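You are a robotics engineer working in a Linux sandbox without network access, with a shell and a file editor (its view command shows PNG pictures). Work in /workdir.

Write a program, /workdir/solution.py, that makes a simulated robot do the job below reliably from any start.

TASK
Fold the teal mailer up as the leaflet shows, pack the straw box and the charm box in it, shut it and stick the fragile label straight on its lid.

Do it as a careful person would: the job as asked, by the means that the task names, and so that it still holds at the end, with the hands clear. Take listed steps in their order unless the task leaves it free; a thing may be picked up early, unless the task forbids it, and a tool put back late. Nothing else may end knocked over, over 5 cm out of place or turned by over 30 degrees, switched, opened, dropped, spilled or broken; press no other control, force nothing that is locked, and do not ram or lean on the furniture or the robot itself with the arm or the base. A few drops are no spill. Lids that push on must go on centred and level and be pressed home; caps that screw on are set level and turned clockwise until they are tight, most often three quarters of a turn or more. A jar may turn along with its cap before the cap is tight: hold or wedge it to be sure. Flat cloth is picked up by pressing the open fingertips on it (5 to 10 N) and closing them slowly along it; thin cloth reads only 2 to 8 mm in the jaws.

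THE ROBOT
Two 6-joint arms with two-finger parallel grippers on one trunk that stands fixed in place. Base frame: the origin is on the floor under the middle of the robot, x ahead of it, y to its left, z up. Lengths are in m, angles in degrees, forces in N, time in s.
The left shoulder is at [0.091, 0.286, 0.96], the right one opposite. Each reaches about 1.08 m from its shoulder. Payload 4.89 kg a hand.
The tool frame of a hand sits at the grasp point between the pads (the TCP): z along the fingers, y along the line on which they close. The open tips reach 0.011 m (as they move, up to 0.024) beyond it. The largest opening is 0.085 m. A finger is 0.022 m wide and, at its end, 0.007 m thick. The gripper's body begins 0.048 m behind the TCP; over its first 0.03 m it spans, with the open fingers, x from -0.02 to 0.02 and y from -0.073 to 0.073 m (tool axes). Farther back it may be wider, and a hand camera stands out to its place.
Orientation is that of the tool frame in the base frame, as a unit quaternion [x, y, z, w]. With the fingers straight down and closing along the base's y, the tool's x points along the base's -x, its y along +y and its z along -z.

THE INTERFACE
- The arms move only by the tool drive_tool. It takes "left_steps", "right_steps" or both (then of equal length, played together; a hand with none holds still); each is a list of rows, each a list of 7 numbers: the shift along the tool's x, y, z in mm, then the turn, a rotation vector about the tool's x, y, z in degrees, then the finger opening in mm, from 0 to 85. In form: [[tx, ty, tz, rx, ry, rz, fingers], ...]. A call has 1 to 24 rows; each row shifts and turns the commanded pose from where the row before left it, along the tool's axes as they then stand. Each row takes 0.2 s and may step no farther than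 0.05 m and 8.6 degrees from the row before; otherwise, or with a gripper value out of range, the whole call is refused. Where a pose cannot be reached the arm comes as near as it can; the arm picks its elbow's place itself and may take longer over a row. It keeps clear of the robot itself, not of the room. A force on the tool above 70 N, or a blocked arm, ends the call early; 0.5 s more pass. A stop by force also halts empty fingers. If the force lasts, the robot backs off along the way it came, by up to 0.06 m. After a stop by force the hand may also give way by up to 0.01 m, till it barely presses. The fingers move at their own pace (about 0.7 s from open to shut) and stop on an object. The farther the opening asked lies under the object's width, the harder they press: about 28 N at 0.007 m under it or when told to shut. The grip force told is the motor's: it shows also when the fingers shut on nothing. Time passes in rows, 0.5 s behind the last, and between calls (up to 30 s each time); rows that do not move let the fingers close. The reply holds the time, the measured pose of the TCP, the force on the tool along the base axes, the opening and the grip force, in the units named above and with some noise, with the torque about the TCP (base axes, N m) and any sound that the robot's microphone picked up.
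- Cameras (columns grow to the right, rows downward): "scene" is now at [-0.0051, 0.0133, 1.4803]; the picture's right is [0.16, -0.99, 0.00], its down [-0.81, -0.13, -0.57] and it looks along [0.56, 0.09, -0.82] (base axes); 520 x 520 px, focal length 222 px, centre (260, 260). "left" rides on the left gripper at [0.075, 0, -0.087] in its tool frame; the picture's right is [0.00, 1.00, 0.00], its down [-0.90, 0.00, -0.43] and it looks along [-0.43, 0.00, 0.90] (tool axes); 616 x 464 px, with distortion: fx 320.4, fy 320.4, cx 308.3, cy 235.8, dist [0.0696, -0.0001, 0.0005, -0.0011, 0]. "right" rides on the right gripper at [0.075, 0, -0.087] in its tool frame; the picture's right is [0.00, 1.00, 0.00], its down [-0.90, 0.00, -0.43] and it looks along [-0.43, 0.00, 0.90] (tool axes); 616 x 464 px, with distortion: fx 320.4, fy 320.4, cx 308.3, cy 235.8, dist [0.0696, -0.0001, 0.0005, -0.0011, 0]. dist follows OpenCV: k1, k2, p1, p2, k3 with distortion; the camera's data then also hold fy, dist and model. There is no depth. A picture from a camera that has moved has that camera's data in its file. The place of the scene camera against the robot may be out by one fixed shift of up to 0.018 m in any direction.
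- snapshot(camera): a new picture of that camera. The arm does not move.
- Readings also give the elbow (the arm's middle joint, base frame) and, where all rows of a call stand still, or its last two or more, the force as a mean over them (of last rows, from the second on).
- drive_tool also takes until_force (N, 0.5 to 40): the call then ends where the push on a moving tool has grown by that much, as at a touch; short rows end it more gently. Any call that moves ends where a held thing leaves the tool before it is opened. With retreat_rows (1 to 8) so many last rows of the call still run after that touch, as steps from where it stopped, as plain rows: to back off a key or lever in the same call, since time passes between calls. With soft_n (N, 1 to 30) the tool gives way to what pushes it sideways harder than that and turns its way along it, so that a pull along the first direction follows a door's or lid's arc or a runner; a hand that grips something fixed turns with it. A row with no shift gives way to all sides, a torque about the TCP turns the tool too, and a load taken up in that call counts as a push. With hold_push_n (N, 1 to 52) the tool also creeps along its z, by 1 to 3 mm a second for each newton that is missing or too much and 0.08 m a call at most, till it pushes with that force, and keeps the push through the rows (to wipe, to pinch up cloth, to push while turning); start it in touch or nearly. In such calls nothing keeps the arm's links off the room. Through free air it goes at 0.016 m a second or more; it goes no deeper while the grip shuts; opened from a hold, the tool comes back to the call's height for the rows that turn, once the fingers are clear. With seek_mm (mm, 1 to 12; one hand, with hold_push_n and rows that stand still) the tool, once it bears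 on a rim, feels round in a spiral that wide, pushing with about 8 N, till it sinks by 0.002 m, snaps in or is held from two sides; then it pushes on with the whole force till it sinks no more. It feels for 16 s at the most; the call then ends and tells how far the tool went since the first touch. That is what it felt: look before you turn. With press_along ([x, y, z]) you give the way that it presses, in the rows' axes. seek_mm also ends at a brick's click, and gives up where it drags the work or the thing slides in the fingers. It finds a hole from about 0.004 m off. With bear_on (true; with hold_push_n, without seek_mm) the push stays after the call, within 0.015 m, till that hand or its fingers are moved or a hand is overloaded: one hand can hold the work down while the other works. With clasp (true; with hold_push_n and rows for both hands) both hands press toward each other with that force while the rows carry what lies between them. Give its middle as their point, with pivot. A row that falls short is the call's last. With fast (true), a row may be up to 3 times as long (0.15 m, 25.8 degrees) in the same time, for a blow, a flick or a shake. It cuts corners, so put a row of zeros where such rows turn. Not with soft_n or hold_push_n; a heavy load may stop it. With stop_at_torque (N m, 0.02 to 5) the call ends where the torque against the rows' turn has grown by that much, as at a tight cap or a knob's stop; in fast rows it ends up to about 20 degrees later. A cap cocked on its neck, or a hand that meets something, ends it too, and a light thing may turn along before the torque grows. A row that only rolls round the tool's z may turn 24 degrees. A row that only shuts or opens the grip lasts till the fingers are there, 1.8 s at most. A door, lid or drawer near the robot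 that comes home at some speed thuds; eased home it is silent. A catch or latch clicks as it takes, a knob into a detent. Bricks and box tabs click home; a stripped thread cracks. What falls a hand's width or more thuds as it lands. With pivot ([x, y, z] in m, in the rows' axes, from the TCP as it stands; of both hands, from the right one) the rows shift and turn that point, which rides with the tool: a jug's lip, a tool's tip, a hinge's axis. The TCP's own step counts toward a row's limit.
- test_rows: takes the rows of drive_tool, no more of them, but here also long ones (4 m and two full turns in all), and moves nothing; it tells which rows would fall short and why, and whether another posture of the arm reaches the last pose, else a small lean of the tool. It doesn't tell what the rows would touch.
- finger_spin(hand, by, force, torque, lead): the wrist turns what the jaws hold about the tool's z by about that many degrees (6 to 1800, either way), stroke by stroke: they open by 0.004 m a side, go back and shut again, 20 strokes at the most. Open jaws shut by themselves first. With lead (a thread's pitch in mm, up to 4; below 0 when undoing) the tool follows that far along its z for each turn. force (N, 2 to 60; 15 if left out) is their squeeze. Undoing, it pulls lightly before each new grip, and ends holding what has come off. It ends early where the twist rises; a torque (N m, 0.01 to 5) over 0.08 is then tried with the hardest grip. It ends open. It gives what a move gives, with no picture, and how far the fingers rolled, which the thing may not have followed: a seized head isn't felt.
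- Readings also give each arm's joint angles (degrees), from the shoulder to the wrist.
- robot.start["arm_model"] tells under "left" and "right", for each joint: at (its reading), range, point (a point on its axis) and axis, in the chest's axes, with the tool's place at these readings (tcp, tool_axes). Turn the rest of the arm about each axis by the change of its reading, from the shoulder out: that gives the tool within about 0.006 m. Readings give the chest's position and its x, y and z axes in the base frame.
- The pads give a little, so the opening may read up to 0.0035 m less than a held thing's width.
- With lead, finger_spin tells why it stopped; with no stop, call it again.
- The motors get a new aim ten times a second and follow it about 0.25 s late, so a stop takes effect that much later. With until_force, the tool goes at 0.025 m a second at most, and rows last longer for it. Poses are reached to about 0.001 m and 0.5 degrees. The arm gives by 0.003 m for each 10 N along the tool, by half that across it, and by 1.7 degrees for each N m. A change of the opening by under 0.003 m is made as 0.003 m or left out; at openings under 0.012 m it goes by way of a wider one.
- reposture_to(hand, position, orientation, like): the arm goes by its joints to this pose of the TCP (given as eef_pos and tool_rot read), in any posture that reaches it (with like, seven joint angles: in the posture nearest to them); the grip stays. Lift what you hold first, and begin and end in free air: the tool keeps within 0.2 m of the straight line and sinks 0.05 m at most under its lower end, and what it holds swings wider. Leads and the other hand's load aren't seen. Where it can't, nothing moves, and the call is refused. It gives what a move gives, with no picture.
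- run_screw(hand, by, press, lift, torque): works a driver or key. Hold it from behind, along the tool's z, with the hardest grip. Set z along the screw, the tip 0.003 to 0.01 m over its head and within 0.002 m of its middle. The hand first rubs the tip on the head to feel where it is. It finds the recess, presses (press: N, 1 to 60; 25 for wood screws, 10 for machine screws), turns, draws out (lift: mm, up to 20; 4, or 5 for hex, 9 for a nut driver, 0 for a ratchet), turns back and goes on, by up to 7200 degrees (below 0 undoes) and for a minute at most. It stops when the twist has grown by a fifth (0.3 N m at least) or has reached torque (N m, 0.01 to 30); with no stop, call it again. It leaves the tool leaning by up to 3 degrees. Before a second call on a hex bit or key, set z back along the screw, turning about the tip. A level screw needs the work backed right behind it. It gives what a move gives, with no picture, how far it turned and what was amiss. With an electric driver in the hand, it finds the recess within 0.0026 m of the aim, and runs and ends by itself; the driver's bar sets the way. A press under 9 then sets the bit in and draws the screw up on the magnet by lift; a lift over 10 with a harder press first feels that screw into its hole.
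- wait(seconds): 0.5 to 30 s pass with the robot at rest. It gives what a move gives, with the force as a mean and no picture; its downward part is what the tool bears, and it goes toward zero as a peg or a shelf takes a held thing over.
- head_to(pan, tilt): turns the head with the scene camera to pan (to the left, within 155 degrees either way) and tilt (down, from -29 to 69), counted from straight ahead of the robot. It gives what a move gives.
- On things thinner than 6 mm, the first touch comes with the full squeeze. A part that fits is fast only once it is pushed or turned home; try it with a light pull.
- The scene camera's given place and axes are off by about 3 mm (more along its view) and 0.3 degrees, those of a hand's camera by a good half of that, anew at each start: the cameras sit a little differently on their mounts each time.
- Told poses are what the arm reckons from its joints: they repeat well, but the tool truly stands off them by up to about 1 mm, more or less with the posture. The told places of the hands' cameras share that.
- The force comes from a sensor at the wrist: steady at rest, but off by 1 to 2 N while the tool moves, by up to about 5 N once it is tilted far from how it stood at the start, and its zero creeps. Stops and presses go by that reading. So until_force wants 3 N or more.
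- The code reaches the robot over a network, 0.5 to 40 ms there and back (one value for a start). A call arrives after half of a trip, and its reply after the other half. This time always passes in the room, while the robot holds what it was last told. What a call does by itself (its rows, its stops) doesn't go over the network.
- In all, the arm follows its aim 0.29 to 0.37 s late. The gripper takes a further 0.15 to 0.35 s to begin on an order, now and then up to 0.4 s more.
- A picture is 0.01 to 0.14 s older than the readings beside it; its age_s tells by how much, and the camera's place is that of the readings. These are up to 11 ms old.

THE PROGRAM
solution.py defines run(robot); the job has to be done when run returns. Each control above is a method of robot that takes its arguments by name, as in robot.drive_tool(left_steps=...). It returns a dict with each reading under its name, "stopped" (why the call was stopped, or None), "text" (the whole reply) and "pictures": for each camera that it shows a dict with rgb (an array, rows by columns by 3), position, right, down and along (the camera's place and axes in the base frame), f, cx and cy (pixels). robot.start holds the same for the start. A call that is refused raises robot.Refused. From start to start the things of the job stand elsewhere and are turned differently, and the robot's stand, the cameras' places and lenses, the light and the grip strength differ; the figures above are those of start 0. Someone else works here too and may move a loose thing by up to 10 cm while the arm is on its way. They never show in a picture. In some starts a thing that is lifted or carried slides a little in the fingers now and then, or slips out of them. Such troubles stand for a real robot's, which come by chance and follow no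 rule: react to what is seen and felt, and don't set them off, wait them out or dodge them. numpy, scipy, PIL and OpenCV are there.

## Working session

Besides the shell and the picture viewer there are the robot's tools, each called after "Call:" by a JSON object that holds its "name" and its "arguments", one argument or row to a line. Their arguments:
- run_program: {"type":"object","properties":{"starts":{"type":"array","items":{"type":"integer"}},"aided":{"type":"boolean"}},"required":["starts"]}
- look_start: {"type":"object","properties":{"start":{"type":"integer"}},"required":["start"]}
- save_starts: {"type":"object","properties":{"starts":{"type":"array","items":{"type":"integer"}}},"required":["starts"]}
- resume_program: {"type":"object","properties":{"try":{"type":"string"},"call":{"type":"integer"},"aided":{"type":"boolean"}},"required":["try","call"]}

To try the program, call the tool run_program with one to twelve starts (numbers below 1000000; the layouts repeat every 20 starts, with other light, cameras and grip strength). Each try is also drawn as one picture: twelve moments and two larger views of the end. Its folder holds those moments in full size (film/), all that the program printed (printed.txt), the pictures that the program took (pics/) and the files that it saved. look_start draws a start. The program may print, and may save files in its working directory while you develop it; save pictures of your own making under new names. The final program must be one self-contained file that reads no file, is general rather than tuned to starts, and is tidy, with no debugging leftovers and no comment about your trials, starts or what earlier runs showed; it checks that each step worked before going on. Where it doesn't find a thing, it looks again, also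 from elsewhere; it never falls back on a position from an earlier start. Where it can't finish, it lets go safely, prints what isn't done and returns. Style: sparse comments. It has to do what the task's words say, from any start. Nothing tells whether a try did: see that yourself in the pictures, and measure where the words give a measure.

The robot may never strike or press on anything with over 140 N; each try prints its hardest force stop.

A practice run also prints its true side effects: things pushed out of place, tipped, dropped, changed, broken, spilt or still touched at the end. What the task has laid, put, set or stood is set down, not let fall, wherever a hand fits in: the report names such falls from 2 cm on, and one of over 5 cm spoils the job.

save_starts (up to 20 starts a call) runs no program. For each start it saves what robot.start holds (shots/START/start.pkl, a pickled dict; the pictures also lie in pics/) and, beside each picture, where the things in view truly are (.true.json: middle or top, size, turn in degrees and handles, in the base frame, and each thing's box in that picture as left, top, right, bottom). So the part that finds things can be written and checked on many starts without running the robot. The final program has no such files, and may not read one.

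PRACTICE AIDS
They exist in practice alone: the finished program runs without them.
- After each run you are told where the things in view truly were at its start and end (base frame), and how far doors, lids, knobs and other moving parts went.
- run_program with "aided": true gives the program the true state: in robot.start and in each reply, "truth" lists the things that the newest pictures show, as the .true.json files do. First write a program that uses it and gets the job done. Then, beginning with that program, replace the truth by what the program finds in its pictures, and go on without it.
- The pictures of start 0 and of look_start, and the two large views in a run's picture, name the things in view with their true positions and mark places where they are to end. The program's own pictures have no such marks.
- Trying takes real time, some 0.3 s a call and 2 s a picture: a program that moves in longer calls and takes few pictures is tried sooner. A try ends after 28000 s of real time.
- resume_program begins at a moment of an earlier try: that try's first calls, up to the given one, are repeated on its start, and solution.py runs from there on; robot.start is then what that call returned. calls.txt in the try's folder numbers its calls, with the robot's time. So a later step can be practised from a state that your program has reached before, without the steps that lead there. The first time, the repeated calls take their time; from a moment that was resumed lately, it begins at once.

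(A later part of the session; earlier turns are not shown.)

```bash
cd /workdir && cat src/g_pack.py src/h_main.py dev/trace.py b.sh rs.sh lg.sh; cat dev/resume.py; cat tools/score.py
```

```text
GRASPS = {"straw box": (-90, 45, -6), "charm box": (0, 70, -17)}
BESIDE = vec(-215, -25, 0)


def hover(job, hand, name, waypoints, via=()):
    """Goes over the thing and looks at it from there, till it is found where it was thought to be."""
    for _ in range(4):
        before = job.things[name]
        job.drive({hand: [*via, *(before.pose(*w) for w in waypoints)]})
        frame = spot(job, name, [job.view(hand)])
        if frame and np.linalg.norm(frame.origin - before.origin) < 15 and abs(wrap(frame.yaw - before.yaw, 180)) < 12:
            return frame
        job.drive({hand: before.pose(*waypoints[0])})
        if not frame:
            search(job, hand, name)
    raise Failed(f"the {name} does not lie still")


def search(job, hand, name):
    """Looks for a thing from above its last place and from around it, and comes back."""
    g, last = SIGN[hand], Frame((*job.things[name].origin[:2], job.frame.origin[2]), -90)
    start, high = job.rig.aim[hand], job.rig.shifted(hand, (last.origin[2] + 290 - job.rig.tip(hand)[2]) * Z)
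    job.drive({hand: high})
    for x, y in ((0, 50), (-g * 120, 20), (g * 90, 110), (g * 60, -20)):
        job.rig.move({hand: last.pose((x, y, 290), UPRIGHT)})
        if spot(job, name, [job.view(hand)]) or spot(job, name, [job.view("scene")]):
            job.drive({hand: [high, start]})
            return
    raise Failed(f"the {name} was not found")


def extent(job, name):
    """Least and greatest x and y of a thing, in the mailer's frame."""
    points = job.frame.local(job.things[name].world(block(THINGS[name][1])))
    return points.min(0)[:2], points.max(0)[:2]


def in_mailer(job, name):
    return (np.abs(job.frame.local(job.things[name].origin)[:2]) < (100, 65)).all()


def move_box(job, name):
    """Takes a box by two sides and sets it down on the mailer's floor, or back where it was if that way is blocked."""
    hand, rig = "left", job.rig
    azimuth, width, y = GRASPS[name]
    axes = leaning(0, azimuth)
    frame = hover(job, hand, name, [((0, 0, up), axes, min(85, width + 28)) for up in (150, 80)],
                  [job.frame.pose(BESIDE + 150 * Z, axes, width)])
    inside = in_mailer(job, name)
    wide = min(85, width + (9 if inside else 28))

    def held(where, *point):
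        return *where.pose(point, axes, width)[:2], width - 8

    def carry(poses, **options):
        arrived = rig.move({hand: poses}, carrying=True, **options)
        if abs(rig.opening(hand) - width) > 5:
            raise Failed(f"the {name} is not in the jaws")
        return arrived

    def lower(where, x, y, z):
        """Lowers the box till it stands, and lets go only if that is about at the foreseen height."""
        carry([held(where, x, y, z - 1)], until_force=4)
        if where.local(rig.tip(hand))[2] > z + 12:
            return False
        rig.grip(hand, width + 8)
        job.go({hand: [((x, y - 2, 35), axes, width + 8), ((x, y - 5, 110), axes, width + 8)]}, where)
        return True

    job.go({hand: [((0, 0, up), axes, wide) for up in ((80, 80) if inside else (55, 30))]}, frame)
    job.go({hand: ((0, 0, 8), axes, wide)}, frame, until_force=6)
    carry([held(frame, 0, 0, 8)] * 2)
    way = [held(frame, 0, 0, 85)] if inside else [held(frame, 0, 0, 45), *(held(job.frame, *BESIDE[:2], up) for up in (45, 88))]
    if carry([*way, held(job.frame, -60, y - 12, 88), held(job.frame, 0, y - 3, 85)]) and lower(job.frame, 0, y, 11):
        return
    carry([held(job.frame, 0, y - 5, 95), *way[::-1]])
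    lower(frame, 0, 0, 8)
    raise Failed(f"the {name} does not go in")


def nudge(job):
    """Pushes the straw box toward the back wall to make room in front of it."""
    y = max(-44, extent(job, "straw box")[0][1] - 16)
    job.go({"left": [((0, y, up), UPRIGHT, 45) for up in (150, 110, 80)]})
    job.go({"left": ((0, y, 11), UPRIGHT, 45)}, until_force=6)
    job.go({"left": ((0, 3, 11), tool(front=6), 45)}, step=8)
    job.go({"left": [((0, -8, 11), UPRIGHT, 45), ((0, -20, 130), UPRIGHT, 45)]})


def peek(job, name):
    """Looks for a box in the mailer; tells whether it lies clear of where the lid's flaps will come down."""
    job.go({"left": ((20, -25, 190), leaning(0, -90), 0)})
    if not spot(job, name, [job.view("left")]):
        return False
    low, high = extent(job, name)
    return (low > (-86, -49)).all() and (high < (86, 68)).all()


def pack(job, name):
    for _ in range(4):
        trouble = job.attempt(move_box, name)
        if trouble:
            job.look()
        elif peek(job, name):
            return
    raise Failed(f"the {name} is not packed ({trouble or 'it is not seen in its place'})")


def make_room(job):
    for _ in range(3):
        job.attempt(nudge)
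        if peek(job, "straw box") and extent(job, "straw box")[0][1] > 7:
            return
    raise Failed("the straw box is not at the back")


PEELER = leaning(60, 90, -90)
LABEL_AT = 20


def peel(job):
    """Pinches the label's overhanging corner and lifts it off the feeder."""
    hand = "right"
    frame = hover(job, hand, "label", [((0, 20, up), UPRIGHT, 0) for up in (170, 130)])

    def at(opening=0, out=0, shift=(0, 0, 0)):
        return vec(15, -36, 0.5) + shift - (14 + out) * PEELER[:, 2], PEELER, opening

    job.go({hand: [((80, -60, 125), leaning(20, 90, -90), 42), at(46, 70, (0, -15, 10)), at(46, 35)]}, frame)
    job.go({hand: at(46)}, frame, step=10)
    job.go({hand: [at(opening) for opening in (25, 12, 0, 0)]}, frame)
    job.go({hand: [at(0, -0.5), at(shift=3 * Z), at(shift=25 * Z)]}, frame, step=4, carrying=True, until_force=8)
    job.go({hand: [at(shift=70 * Z), at(shift=(0, -10, 80))]}, frame, step=10, carrying=True)


def lay(job):
    """Sets the label's drooping far edge on the lid, lays the rest down, and pins it while the jaws draw out."""
    hand, presser = "right", leaning(25, -90)

    def over(angle, opening=0, out=0, up=0):
        point = vec(LABEL_AT - 45 + 60 * cos(angle), -36, LID_TOP + 1 + 60 * sin(angle) + up)
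        return point - (14 + out) * PEELER[:, 2], PEELER, opening

    job.go({hand: over(40, up=30), "left": ((-70, 10, 200), leaning(20, -90, 160), 0)}, carrying=True)
    job.view("left")
    job.go({hand: [over(40, up=10), *arc(over, 40, 0, 5)]}, step=6, carrying=True)
    job.go({"left": [((-70, 0, 190), presser, 0), *(((LABEL_AT - 12, 0, LID_TOP + up), presser, 0) for up in (42, 12, 5, 0))]})
    job.go({hand: [over(0, 9, up=3)] * 2 + [over(0, 9, out, 3) for out in (10, 25, 50)] + [perch(hand)]})
    job.go({"left": ((LABEL_AT - 12, 0, LID_TOP + 30), presser, 0)})


def rub_down(job):
    """Presses the label on, dab by dab, as wiping would drag the box along."""
    axes = leaning(0, -90)

    def dab(x, y, depth):
        return [((LABEL_AT + x, y, LID_TOP + up), axes, 0) for up in (14, 3, -depth / 2, -depth, -depth, -depth, 3, 14)]

    job.go({"left": dab(0, 0, 4)[:2]})
    zero = job.force("left")
    job.go({"left": dab(0, 0, 4)[2:4]})
    depth = 4 + np.clip((10 - (job.force("left") - zero)[2]) / 2.2, -4, 4)
    places = (0, 0), (-30, 0), (-30, 30), (0, 30), (30, 30), (30, 0), (30, -30), (0, -30), (-30, -30)
    job.go({"left": [waypoint for place in places for waypoint in dab(*place, depth)]})
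    job.go({"left": ((LABEL_AT + 30, 0, 190), axes, 0)})


def fold_to(job, joint, step, likely, least, scan, **others):
    job.ensure(f"the {joint} is not folded", step, lambda: job.angle(joint) >= least, {joint: (likely, *scan), **others})


def bring_to_edge(job):
    for _ in range(3):
        job.ensure("the mailer is not at the table's edge", [slide], lambda: in_place(job), tries=4)
        if calibrate(job):
            return
    raise Failed("the cameras do not agree")


def stand_walls(job):
    def ears(wall, likely):
        return {f"{hand} {wall} ear": (likely, -50, 10) for hand in HANDS}

    fold_to(job, "back", [break_back], 25, 15, (0, 40))
    fold_to(job, "back", [raise_back], 67, 55, (0, 80))
    fold_to(job, "front", [fold_front], 80, 73, (0, 105), **ears("front", -3))
    fold_to(job, "back", [fold_back], 91, 80, (55, 105), **ears("back", -28))


def fold_ears(job):
    for hand in ("right", "left"):
        for wall in ("front", "back"):
            fold_to(job, f"{hand} {wall} ear", [fold_ear, hand, wall], 94, 84, (-45, 120))


def lift_side(job, hand):
    (hold_front if hand == "left" else hold_side)(job, OTHER[hand])
    pry(job, hand, -53 if hand == "left" else 0)


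def lock_side(job, hand, clicks):
    (hold_front if hand == "left" else hold_side)(job, OTHER[hand])
    roll_side(job, hand)
    seat_side(job, hand, clicks)


def fold_sides(job):
    for _ in range(3):
        if not 82 < job.angle("back") < 90:
            job.attempt(set_back, "left", 87)
            job.look({"back": (87, 75, 98)})
    for hand in HANDS:
        fold_to(job, f"{hand} inner", [lift_side, hand], 25, 18, (0, 50))
        clicks = job.rig.clicks + 2
        trouble = job.attempt(lock_side, hand, clicks)
        if job.rig.clicks < clicks:
            raise Failed(f"the {hand} side is not locked ({trouble or 'its tabs did not click'})")
        parts = {"outer": 89.6, "top": 91, "inner": 88.5, "front ear": 89.6, "back ear": 89.6}
        job.locked.update({f"{hand} {part}": angle for part, angle in parts.items()}, front=90, back=89.5)
        job.let_go(OTHER[hand])
        job.park()
        job.look()


def pack_boxes(job):
    pack(job, "straw box")
    make_room(job)
    pack(job, "charm box")
    job.park(230)
    job.look()


def fold_lid_flaps(job):
    for hand in ("right", "left"):
        fold_to(job, f"{hand} wing", [fold_wing, hand], 98, 88, (0, 120))
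    fold_to(job, "tuck", [fold_tuck], 67, 48, (0, 90))


def shut_lid(job):
    for _ in range(3):
        trouble = job.attempt(shut)
        if not trouble:
            job.locked.update(lid=90.5, tuck=89)
            job.look()
            return
        job.look({"lid": (45, 0, 90), "tuck": (75, 45, 110)})
    raise Failed(f"the lid is not shut ({trouble})")


def label_lid(job):
    peel(job)
    lay(job)
    rub_down(job)
    label = locate(job.view("left"), "label", job.frame.origin[2] + LID_TOP)
    job.park()
    job.look()
    if not label or abs(wrap(label.yaw - job.frame.yaw, 90)) > 5:
        raise Failed("the label is not seen straight on the lid")


STAGES = [("finding the things", survey), ("squaring the mailer up", bring_to_edge), ("front and back wall", stand_walls),
          ("ears", fold_ears), ("side walls", fold_sides), ("packing", pack_boxes), ("wings and tuck flap", fold_lid_flaps),
          ("shutting", shut_lid), ("label", label_lid)]


def run(robot):
    job = Job(robot)
    for index, (_, stage) in enumerate(STAGES):
        trouble = job.attempt(stage)
        if trouble:
            print(f"Stopped: {trouble}. Not done: {', '.join(name for name, _ in STAGES[index:])}.")
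            return


# ---- development tracing ----
import json, pickle, sys, time, traceback
np.set_printoptions(suppress=True, linewidth=220, precision=1)
_TN = {'front wall': 'front', 'back wall': 'back', 'lid': 'lid', 'tuck flap': 'tuck'}
for _s in HANDS:
    _TN.update({_s + ' outer wall': _s + ' outer', _s + ' wall top': _s + ' top', _s + ' inner wall': _s + ' inner', _s + ' lid wing': _s + ' wing', _s + ' front ear': _s + ' front ear', _s + ' back ear': _s + ' back ear'})
_log = open('log.txt', 'w')
def _say(*a): print(*a, file=_log, flush=True)
def _short(n): return ''.join(w[0] for w in n.split()) if ' ' in n else n[0].upper()
class Dbg:
    def __init__(s, robot):
        s.r = robot; s.start = robot.start; s.truth = {}; s.seen = []; s.n = 0; s.Refused = robot.Refused; s.clock = 0; s.fresh = {}; s.note(robot.start)
    def note(s, rep):
        tr = rep.get('truth'); s.clock = rep.get('clock', s.clock)
        if tr:
            s.seen = tr
            for t in tr: s.truth[t['name']] = t; s.fresh[t['name']] = s.n
        for l in rep.get('text', '').split('\n'):
            if l and not l.startswith(('taken', 'clock', 'left_', 'right_', 'chest', 'head', 'left joints', 'right joints', 'stops so far', 'hardest press')) and 'changed by as much' not in l: _say('   >>', s.n, l[:160])
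        return rep
    def __getattr__(s, k):
        f = getattr(s.r, k)
        def g(**kw):
            s.n += 1; rep = f(**kw)
            return s.note(rep) if k != 'test_rows' else rep
        return g
    def angles(s, age=0): return {v: s.truth['teal mailer ' + k]['now'] for k, v in _TN.items() if s.fresh.get('teal mailer ' + k, -99) >= s.n - age}
    def pose(s, f, age=0):
        if s.fresh.get('teal mailer', -99) < s.n - age: return ''
        m = s.truth['teal mailer']; return '%s %.0f t%g' % (np.round(f.local(1000 * vec(*m['centre']))).astype(int), wrap(m['yaw'] - f.yaw), m['tilt'])
_J = []
def _where():
    fs = [f for f in traceback.extract_stack()[:-2] if f.name not in ('go', 'drive', 'move', 'grip', 'ensure', 'step', '<lambda>', '_move', '_look')]
    return '%s:%d' % (fs[-1].name, fs[-1].lineno)
def _state(tag):
    j = _J[0]; r = j.rig.robot
    _say('#%d %s |' % (r.n, tag), ' '.join('%s%s%s w%.0f' % (h[0], np.round(j.frame.local(j.rig.tip(h))).astype(int), np.round(j.force(h)).astype(int), j.rig.opening(h)) for h in HANDS), '|', r.pose(j.frame), ' '.join('%s=%.0f' % (_short(k), v) for k, v in sorted(r.angles().items()) if abs(v) > 1.5))
_m0, _w0, _l0, _i0, _v0 = Rig.move, Rig.wait, Job.look, Job.__init__, Job.view
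def _move(s, *a, **k):
    ok = _m0(s, *a, **k); _state(_where() + ('' if ok else ' STOPPED')); return ok
def _wait(s, *a, **k): _w0(s, *a, **k); _state('wait')
def _init(s, robot): _i0(s, robot); _J[:] = [s]; s.shots = []
def _view(s, camera, picture=None):
    picture = picture or s.rig.picture(camera)
    hands = [(s.rig.tip(h), s.rig.pose(h)[1], s.rig.opening(h)) for h in HANDS]
    s.shots.append(dict(n=s.rig.robot.n, camera=camera, picture={**picture, 'rgb': cv2.imencode('.png', picture['rgb'])[1]}, hands=hands, mount=s.cameras[camera].mount.copy(), cast=(s.cameras[camera].cast, s.cameras[camera].greys), truth=dict(s.rig.robot.truth), frame=(s.frame.origin, s.frame.yaw), angles=dict(s.card.angles), locked=dict(s.locked)))
    return _v0(s, camera, picture)
def _look(s, expected=None, *a, **k):
    r = s.rig.robot; n = len(s.shots); t = time.process_time(); before = s.frame
    try: out = _l0(s, expected, *a, **k)
    finally:
        for x in s.shots[n:]: x['expected'] = expected; x['look'] = n
    T = r.angles(4); sup = [s.card.support([v]) for v in out]
    _say('#%d LOOK %s moved %s %.1f err %s sup %s %.1fs |' % (r.n, _where(), before.local(s.frame.origin)[:2], s.frame.yaw - before.yaw, r.pose(s.frame, 4), ['%d/%d' % (x.sum(), len(x)) for x in sup], time.process_time() - t),
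         ' '.join('%s=%.0f%s' % (_short(k), v, '(%.0f)' % T[k] if k in T and abs(T[k] - v) > 1.5 else '') for k, v in sorted(s.card.angles.items()) if abs(v) > 1.5 or abs(T.get(k, 0)) > 1.5))
    s.saves[r.n] = dict(frame=(list(s.frame.origin), s.frame.yaw), angles={k: float(v) for k, v in s.card.angles.items()}, locked=dict(s.locked), edge=s.edge and float(s.edge), mounts={k: list(v.mount) for k, v in s.cameras.items()}, casts={k: (v.cast.tolist(), v.greys) for k, v in s.cameras.items()}, things={k: (list(v.origin), v.yaw) for k, v in s.things.items()}, aim={h: [np.asarray(x).tolist() for x in a] for h, a in s.rig.aim.items()}, ways={h: [[np.asarray(x).tolist() for x in p] for p in w] for h, w in s.ways_out.items()})
    return out
_s0 = spot
def spot(job, name, views):
    f = _s0(job, name, views); r = job.rig.robot; k = name if name != 'label' else 'fragile label'; t = r.truth.get(k)
    if len(views) == 1: _say('#%d SPOT %s' % (r.n, name), f and (job.frame.local(f.origin), round(f.yaw - job.frame.yaw, 1)), 'true', t and r.fresh[k] >= r.n - 1 and (job.frame.local(1000 * vec(*t['centre'])), round(t['yaw'] - job.frame.yaw, 1), t.get('tilt')))
    return f
Rig.move, Rig.wait, Job.look, Job.__init__, Job.view, Job.saves = _move, _wait, _look, _init, _view, {}
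def restore(robot, d):
    j = Job(robot); j.card = Card(Frame(*d['frame']), d['angles']); j.edge = d['edge']; j.locked = d.get('locked', {})
    for k, v in d['mounts'].items(): j.cameras[k].mount[:] = v
    for k, v in d.get('casts', {}).items(): j.cameras[k].cast, j.cameras[k].greys = np.float32(v[0]), v[1]
    j.things = {k: Frame(*v) for k, v in d['things'].items()}
    j.ways_out = {h: [(np.array(p[0]), np.array(p[1]), p[2]) for p in w] for h, w in d['ways'].items()}
    j.rig.aim = {h: (np.array(p[0]), np.array(p[1]), p[2]) for h, p in d['aim'].items()}
    return j
_a0 = Job.withdraw
def _withdraw(s):
    _say('#%d TROUBLE' % s.rig.robot.n, repr(sys.exc_info()[1]), [f.name for f in traceback.extract_tb(sys.exc_info()[2])][1:]); _a0(s)
Job.withdraw = _withdraw
_run0 = run
def run(robot):
    robot = Dbg(robot)
    try: (globals().get('resumed') or _run0)(robot)
    except Failed as e: print('FAILED', e, 'at call', robot.n); _say(traceback.format_exc())
    finally:
        if _J:
            j = _J[0]; pickle.dump(j.shots, open('shots.pkl', 'wb')); json.dump(j.saves, open('saves.json', 'w')); _say('mounts', [c.mount for c in j.cameras.values()])
#!/bin/bash
cd /workdir; ./build.sh src/[a-h]_*.py dev/trace.py "$@"
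#!/bin/bash
# rs.sh RUN CALL 'python body using job' : builds a resume program from the look that ended at that call (numbers as in log.txt)
cd /workdir; python3 - "$@" <<'P'
import sys,glob,json
d=sorted(glob.glob('runs/%s*'%sys.argv[1]))[-1]; S=json.load(open(d+'/saves.json'))[sys.argv[2]]
body='\n'.join('    '+l for l in sys.argv[3].split('\n'))
open('dev/resume.py','w').write('\n\ndef resumed(robot):\n    robot.n = %s\n    job = restore(robot, %r)\n%s\n'%(sys.argv[2],S,body))
print(d)
P
./b.sh dev/resume.py
#!/bin/bash
# lg.sh [run-prefix] : log of a run, finished folds left out
cd /workdir; d=$(ls -d runs/${1}* | sort -V | tail -1)
sed -E 's/array//g; s/np.float64//g; s/\[ */[/g; s/  */ /g; s/ (lbe|lfe|rbe|rfe)=(89|9[0-9]|-2[5-8])(\([0-9]+\))?//g; s/ (lo|ro|li|lt|ri|rt)=(8[6-9]|9[0-5])(\((8[6-9]|9[0-5])\))?\b\)?//g; s/ (B|F)=(89|90|91) / /g; s/ (B|F)=(89|90|91)( |$)/\3/g; s/ -?0 t0//' $d/log.txt | cut -c1-220


def resumed(robot):
    robot.n = 59
    job = restore(robot, {'frame': [[674.1395860575798, 56.06922206826097, 740.0393363502573], -88.37225839425567], 'angles': {'front': -1.9336500791224176, 'back': 69.58328946566225, 'lid': -0.47013179145826495, 'tuck': 0.1025672752868273, 'left outer': -0.8474383538467777, 'left top': -0.06146889088752544, 'left inner': -0.015115768818989558, 'left wing': -1.7012869466166196, 'left front ear': 0.04411011067999415, 'left back ear': 0.36024208950061265, 'right outer': -0.44536299687704006, 'right top': 0.1951040240978041, 'right inner': 0.22511377920076153, 'right wing': -0.5904988985217445, 'right front ear': 0.8436245134280336, 'right back ear': 0.10666654735941586}, 'locked': {}, 'edge': 569.2091493401801, 'mounts': {'scene': [-1.7515056576159123, 9.062626444638862, 1.224048308034447, -0.17330752471580146, -0.04128190603228542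, -0.02300802733925239], 'left': [1.5921062927407956, -0.0850823677533133, 0.7115530079123259, -0.05538793726314542, 0.05877145806459563, -0.05332101332013668], 'right': [0.4614282125120726, 0.6769200471816252, 2.085046439226912, 0.06542520926124164, 0.11803473517210546, 0.08978591385262728]}, 'casts': {'scene': [[0.9771549701690674, 1.0291361808776855, 0.9936861395835876], 164406], 'left': [[0.9580373764038086, 1.0270960330963135, 1.0144405364990234], 103998], 'right': [[0.945069432258606, 1.031330943107605, 1.0224568843841553], 146439]}, 'things': {'straw box': [[726.3497268127791, 429.3634994162939, 740.7947471538139], -88.1620551852755], 'charm box': [[847.8462099042573, 388.79191955763997, 740.7947471538139], -114.72996984757216], 'label': [[755.5720048552175, -330.33050869678607, 815.7947471538139], -83.16347312276946]}, 'aim': {'left': [[607.7139775985521, 267.34602295883354, 962.7959152964995], [[-0.28028124048041364, 0.9544818301944283, 0.10201402875807794], [0.8969195325079325, 0.29826906616123217, -0.32645201236484495], [-0.342020143325668, 8.734161367709589e-18, -0.9396926207859065]], 0], 'right': [[625.2088587206639, -158.29539433879694, 962.7959152964995], [[-0.20572909179371235, -0.9757400454796551, 0.07487926573553073], [-0.9168957205425388, 0.2189323266385254, 0.33372275020354647], [-0.3420201433256681, -4.719482214838271e-18, -0.9396926207859059]], 0]}, 'ways': {}})
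    def ears(wall, likely): return {f"{hand} {wall} ear": (likely, -50, 10) for hand in HANDS}
    fold_to(job, "front", [fold_front], 80, 73, (0, 105), **ears("front", -3))
    fold_to(job, "back", [fold_back], 91, 80, (55, 105), **ears("back", -28))
    for _, stage in STAGES[3:]: stage(job)
exec(open('/workdir/tools/replay.py').read())
def cells(card,views):
    hit=miss=0
    for view in views:
        _, points, pixels, normals = card.edges(view)
        if len(pixels):
            shown=view.nearest_steps(points, pixels, normals, 2)[1]
            c=np.floor(pixels/(9*view.scale(card.frame.origin[None]))).astype(int)
            hit+=len(np.unique(c[shown],axis=0)); miss+=len(np.unique(c[~shown],axis=0))
    return hit,miss
def raw(card,views):
    s=card.support(views); return s.sum(),(~s).sum()
def dens(card,views):
    hit=miss=0
    for view in views:
        _, points, pixels, normals = card.edges(view)
        if len(pixels):
            shown=view.nearest_steps(points, pixels, normals, 2)[1]
            d=np.linalg.norm(pixels[:,None]-pixels,axis=2)/(7*view.scale(points))[:,None]
            w=1/np.maximum(1-d,0).sum(1); hit+=w@shown; miss+=w@~shown
    return hit,miss
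for r in sys.argv[1:]:
    for L in looks(shots(r)):
        e=L[0].get('expected')
        if not e: continue
        T=true_angles(L[-1]); m=L[-1]['truth']['teal mailer']; V=[view_of(x) for x in L[:3]]
        k=list(e)[0]
        if k not in T or 'inner' in k: continue
        A={**L[0]['angles'],**{j:v[0] for j,v in e.items()},**{j:v for j,v in T.items() if j in ('front','back',k)}}
        c=Card(Frame(*L[0]['frame']),A).fitted(V,{j:4 for j in A if abs(A[j])>6})
        an=np.arange(e[k][1],e[k][2]+1,3.5); cs=[Card(c.frame,{**c.angles,k:a}) for a in an]; near=abs(an-T[k])<12; out=''
        for f in (raw,cells,dens):
            hm=np.array([f(x,V) for x in cs]); h0=f(c,V)
            for w in (1,2,3):
                s=hm[:,0]-w*hm[:,1]; out+=' %4.0f'%(max(s[near].max(),h0[0]-w*h0[1])-s[~near].max())
            out+=' (%4.0f) |'%an[~near][s[~near].argmax()]
        print(r[:12].ljust(12),L[-1]['n'],short(k),'%.0f'%T[k],out,flush=True)
```

```bash
cd /workdir; ls runs | tail -20; ./lg.sh 069 | tail -40; cat tools/see.py tools/relook.py tools/replay.py
```

```text
055_start10
056_start10
057_start10
058_start10
059_start10
060_start10
061_start10
062_start11
062_start17
062_start6
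063_start11
064_start6
065_start6
066_start6
067_start0
067_start11
067_start17
067_start18
068_start17
069_start17
#115 let_go:668 | l[-46 -68 152][0 1 0] w36 r[205 -53 199][0 0 -1] w0 | [-1 -2 1] 1 t0 B=84 F=82
#116 park:614 | l[-204 -54 201][0 0 0] w0 r[205 -54 199][0 0 0] w0 | [-1 -2 1] 1 t0
#119 LOOK hold_front:933 moved [-0.7 -1.3] 0.4 err [0 0 1] sup ['293/300', '118/119', '114/116'] 0.7s | B=86(84) F=84(82)
#120 pinch:660 | l[-204 -52 201][0 1 0] w0 r[45 -72 47][0 0 0] w44 | [0 0 1] B=84 F=82
#121 pinch:661 | l[-204 -52 201][0 1 0] w0 r[45 -71 37][0 0 0] w44 | [0 0 1] B=84 F=82
#122 pinch:663 | l[-204 -52 201][0 0 0] w0 r[45 -70 36][0 -1 6] w3 | [0 1 1] B=84 F=84
#123 hold_front:940 | l[-204 -52 201][0 0 0] w0 r[45 -66 36][0 -2 7] w3 | [0 1 1] B=84
#124 fold_ear:957 | l[-144 -97 31][0 1 -1] w0 r[45 -65 36][-1 -2 8] w3 | [0 1 1] B=84
#125 fold_ear:964 | l[-60 -39 31][0 1 0] w0 r[45 -65 36][-1 -1 7] w3 | [1 1 1] -1 t0 B=84 lfe=165
#126 wait | l[-60 -39 31][0 1 -1] w0 r[45 -65 36][0 -1 7] w3 | [0 1 1] B=84 lfe=165
#127 fold_ear:966 | l[-204 -55 200][0 1 0] w0 r[45 -65 36][1 -1 6] w3 | [0 1 1] B=84
#130 LOOK fold_to:1348 moved [0.7 1.1] 0.1 err [-1 0 1] sup ['219/226', '116/117', '16/18'] 1.2s | B=86(84) F=85(91) lfe=-1(96)
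#131 fold_ear:957 | l[-144 -98 32][0 0 0] w0 r[44 -66 36][-1 -1 7] w3 | [-1 0 1] B=84
#132 fold_ear:964 | l[-61 -39 32][-1 1 0] w0 r[44 -66 36][-1 -1 7] w3 | [-1 0 1] B=84 lfe=164
#133 wait | l[-60 -39 31][0 1 0] w0 r[44 -66 36][0 -1 6] w3 | [-1 0 1] B=84 lfe=164
#134 fold_ear:966 | l[-204 -55 200][0 1 0] w0 r[45 -66 35][0 -1 6] w3 | [-1 0 1] B=84
#137 LOOK fold_to:1348 moved [-0.3 -0. ] 0.1 err [0 0 1] sup ['219/225', '112/117', '16/18'] 1.4s | B=86(84) F=85(91) lfe=-1(98)
#138 fold_ear:957 | l[-144 -97 31][0 1 -1] w0 r[45 -66 35][0 -1 6] w3 | [0 0 1] B=84
#139 fold_ear:964 | l[-61 -39 32][-1 1 -1] w0 r[45 -66 35][0 -1 6] w3 | [0 0 1] B=84 lfe=163
#140 wait | l[-61 -39 32][-1 1 -1] w0 r[45 -66 35][0 -1 6] w3 | [0 0 1] B=84 lfe=163
#141 fold_ear:966 | l[-205 -55 200][0 1 -1] w0 r[45 -66 35][0 -1 6] w3 | [0 0 1] B=84
#144 LOOK fold_to:1348 moved [0.1 0.1] 0.0 err [0 -1 1] sup ['219/225', '115/117', '16/18'] 1.3s | B=86(84) F=85(91) lfe=-1(98) lw=-2
Traceback (most recent call last):
 File "solution.py", line 1532, in run
 try: (globals().get('resumed') or _run0)(robot)
 ~~~~~~~~~~~~~~~~~~~~~~~~~~~~~~~~~~~^^^^^^^
 File "solution.py", line 1545, in resumed
 for _, stage in STAGES[3:]: stage(job)
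 ~~~~~^^^^^
 File "solution.py", line 1372, in fold_ears
 fold_to(job, f"{hand} {wall} ear", [fold_ear, hand, wall], 94, 84, (-45, 120))
 ~~~~~~~^^^^^^^^^^^^^^^^^^^^^^^^^^^^^^^^^^^^^^^^^^^^^^^^^^^^^^^^^^^^^^^^^^^^^^^
 File "solution.py", line 1348, in fold_to
 job.ensure(f"the {joint} is not folded", step, lambda: job.angle(joint) >= least, {joint: (likely, *scan), **others})
 ~~~~~~~~~~^^^^^^^^^^^^^^^^^^^^^^^^^^^^^^^^^^^^^^^^^^^^^^^^^^^^^^^^^^^^^^^^^^^^^^^^^^^^^^^^^^^^^^^^^^^^^^^^^^^^^^^^^^^
 File "solution.py", line 701, in ensure
 raise Failed(f"{what} ({trouble or 'it did not stay'})")
<run_path>.Failed: the left front ear is not folded (it did not stay)

mounts [([-1.8, 9.1, 1.2, -0.2, -0. , -0. ]), ([1.6, -0.1, 0.7, -0.1, 0.1, -0.1]), ([0.5, 0.7, 2.1, 0.1, 0.1, 0.1])]
exec(open('/workdir/tools/replay.py').read())
S=shots(sys.argv[1]); j,V=relook(look_of(S,int(sys.argv[2])))
if V is None: V={c:j.view(c) for c in j.L}
ims=[]
for c,v in V.items():
    if c=='scene':
        p=v.project(j.frame.world((0,40,40))).astype(int); x,y=np.clip(p-(103,77),0,310); ims.append(draw(v,j.card,3)[3*y:3*y+464,3*x:3*x+616])
    else: ims.append(draw(v,j.card))
sheet(ims,3)
exec(open('/workdir/tools/replay.py').read())
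for L in looks(shots(sys.argv[1])): relook(L)
exec(open('/workdir/tools/lib.py').read())
_TN = {'front wall': 'front', 'back wall': 'back', 'lid': 'lid', 'tuck flap': 'tuck'}
for _s in HANDS:
    _TN.update({_s + ' outer wall': _s + ' outer', _s + ' wall top': _s + ' top', _s + ' inner wall': _s + ' inner', _s + ' lid wing': _s + ' wing', _s + ' front ear': _s + ' front ear', _s + ' back ear': _s + ' back ear'})
def shots(run):
    d=sorted(glob.glob('/workdir/runs/%s*'%run))[-1]; return pickle.load(open(d+'/shots.pkl','rb'))
def view_of(x):
    c=Camera(x['camera']!='scene'); c.mount=x['mount'].copy()
    if 'cast' in x: c.cast,c.greys=x['cast']
    return View({**x['picture'],'rgb':cv2.imdecode(x['picture']['rgb'],1)},c,x['hands'])
def look_of(S,n):
    last=[x for x in S if x['n']==n][-1]; return [x for x in S if x.get('look',-1)==last.get('look',-2)] or [last]
def true_angles(x): return {v:x['truth']['teal mailer '+k]['now'] for k,v in _TN.items() if 'teal mailer '+k in x['truth']}
def card_of(x): return Card(Frame(*x['frame']),x['angles'])
exec(open('/workdir/src/d_job.py').read())
def short(n): return ''.join(w[0] for w in n.split()) if ' ' in n else n[0].upper()
class Replay(Job):
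    def __init__(s,L):
        s.L={x['camera']:x for x in L[:3]}; s.card=card_of(L[0]); s.cameras=s.L; s.locked=L[0].get('locked',{})
    def park(s,h): pass
    def view(s,c,picture=None): return view_of(s.L[c])
def relook(L,quiet=False):
    j=Replay(L); t=time.time()
    try: V=dict(zip(j.L,j.look(L[0].get('expected'))))
    except Failed as e: print(L[-1]['n'],'FAILED',e); return j,None
    T=true_angles(L[-1]); m=L[-1]['truth'].get('teal mailer'); sup=[j.card.support([v]) for v in V.values()]
    if not quiet: print(L[-1]['n'],m and j.frame.local(1000*vec(*m['centre'])).round(1),m and round(wrap(m['yaw']-j.frame.yaw),1),['%d/%d'%(x.sum(),len(x)) for x in sup],'%.1fs'%(time.time()-t),' '.join('%s=%.1f(%.1f)'%(short(k),j.angle(k),T.get(k,np.nan)) for k in NAMES[1:] if abs(j.angle(k)-T.get(k,0))>0.9))
    return j,V
def looks(S):
    for k in sorted({x['look'] for x in S if 'look' in x}): yield [x for x in S if x.get('look')==k]
```

```bash
cd /workdir && python3 tools/see.py 069 130 && echo ok
```

```text
130 [-0.7 -0.5  1. ] 0.2 ['219/226', '116/117', '16/18'] 1.9s F=85.1(91.1) B=85.9(83.7) L=-1.3(0.7) lw=-1.5(-0.1) lfe=-1.2(96.4) lbe=-26.2(-27.2) rfe=89.3(95.5) rbe=96.7(97.8)
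ok
```

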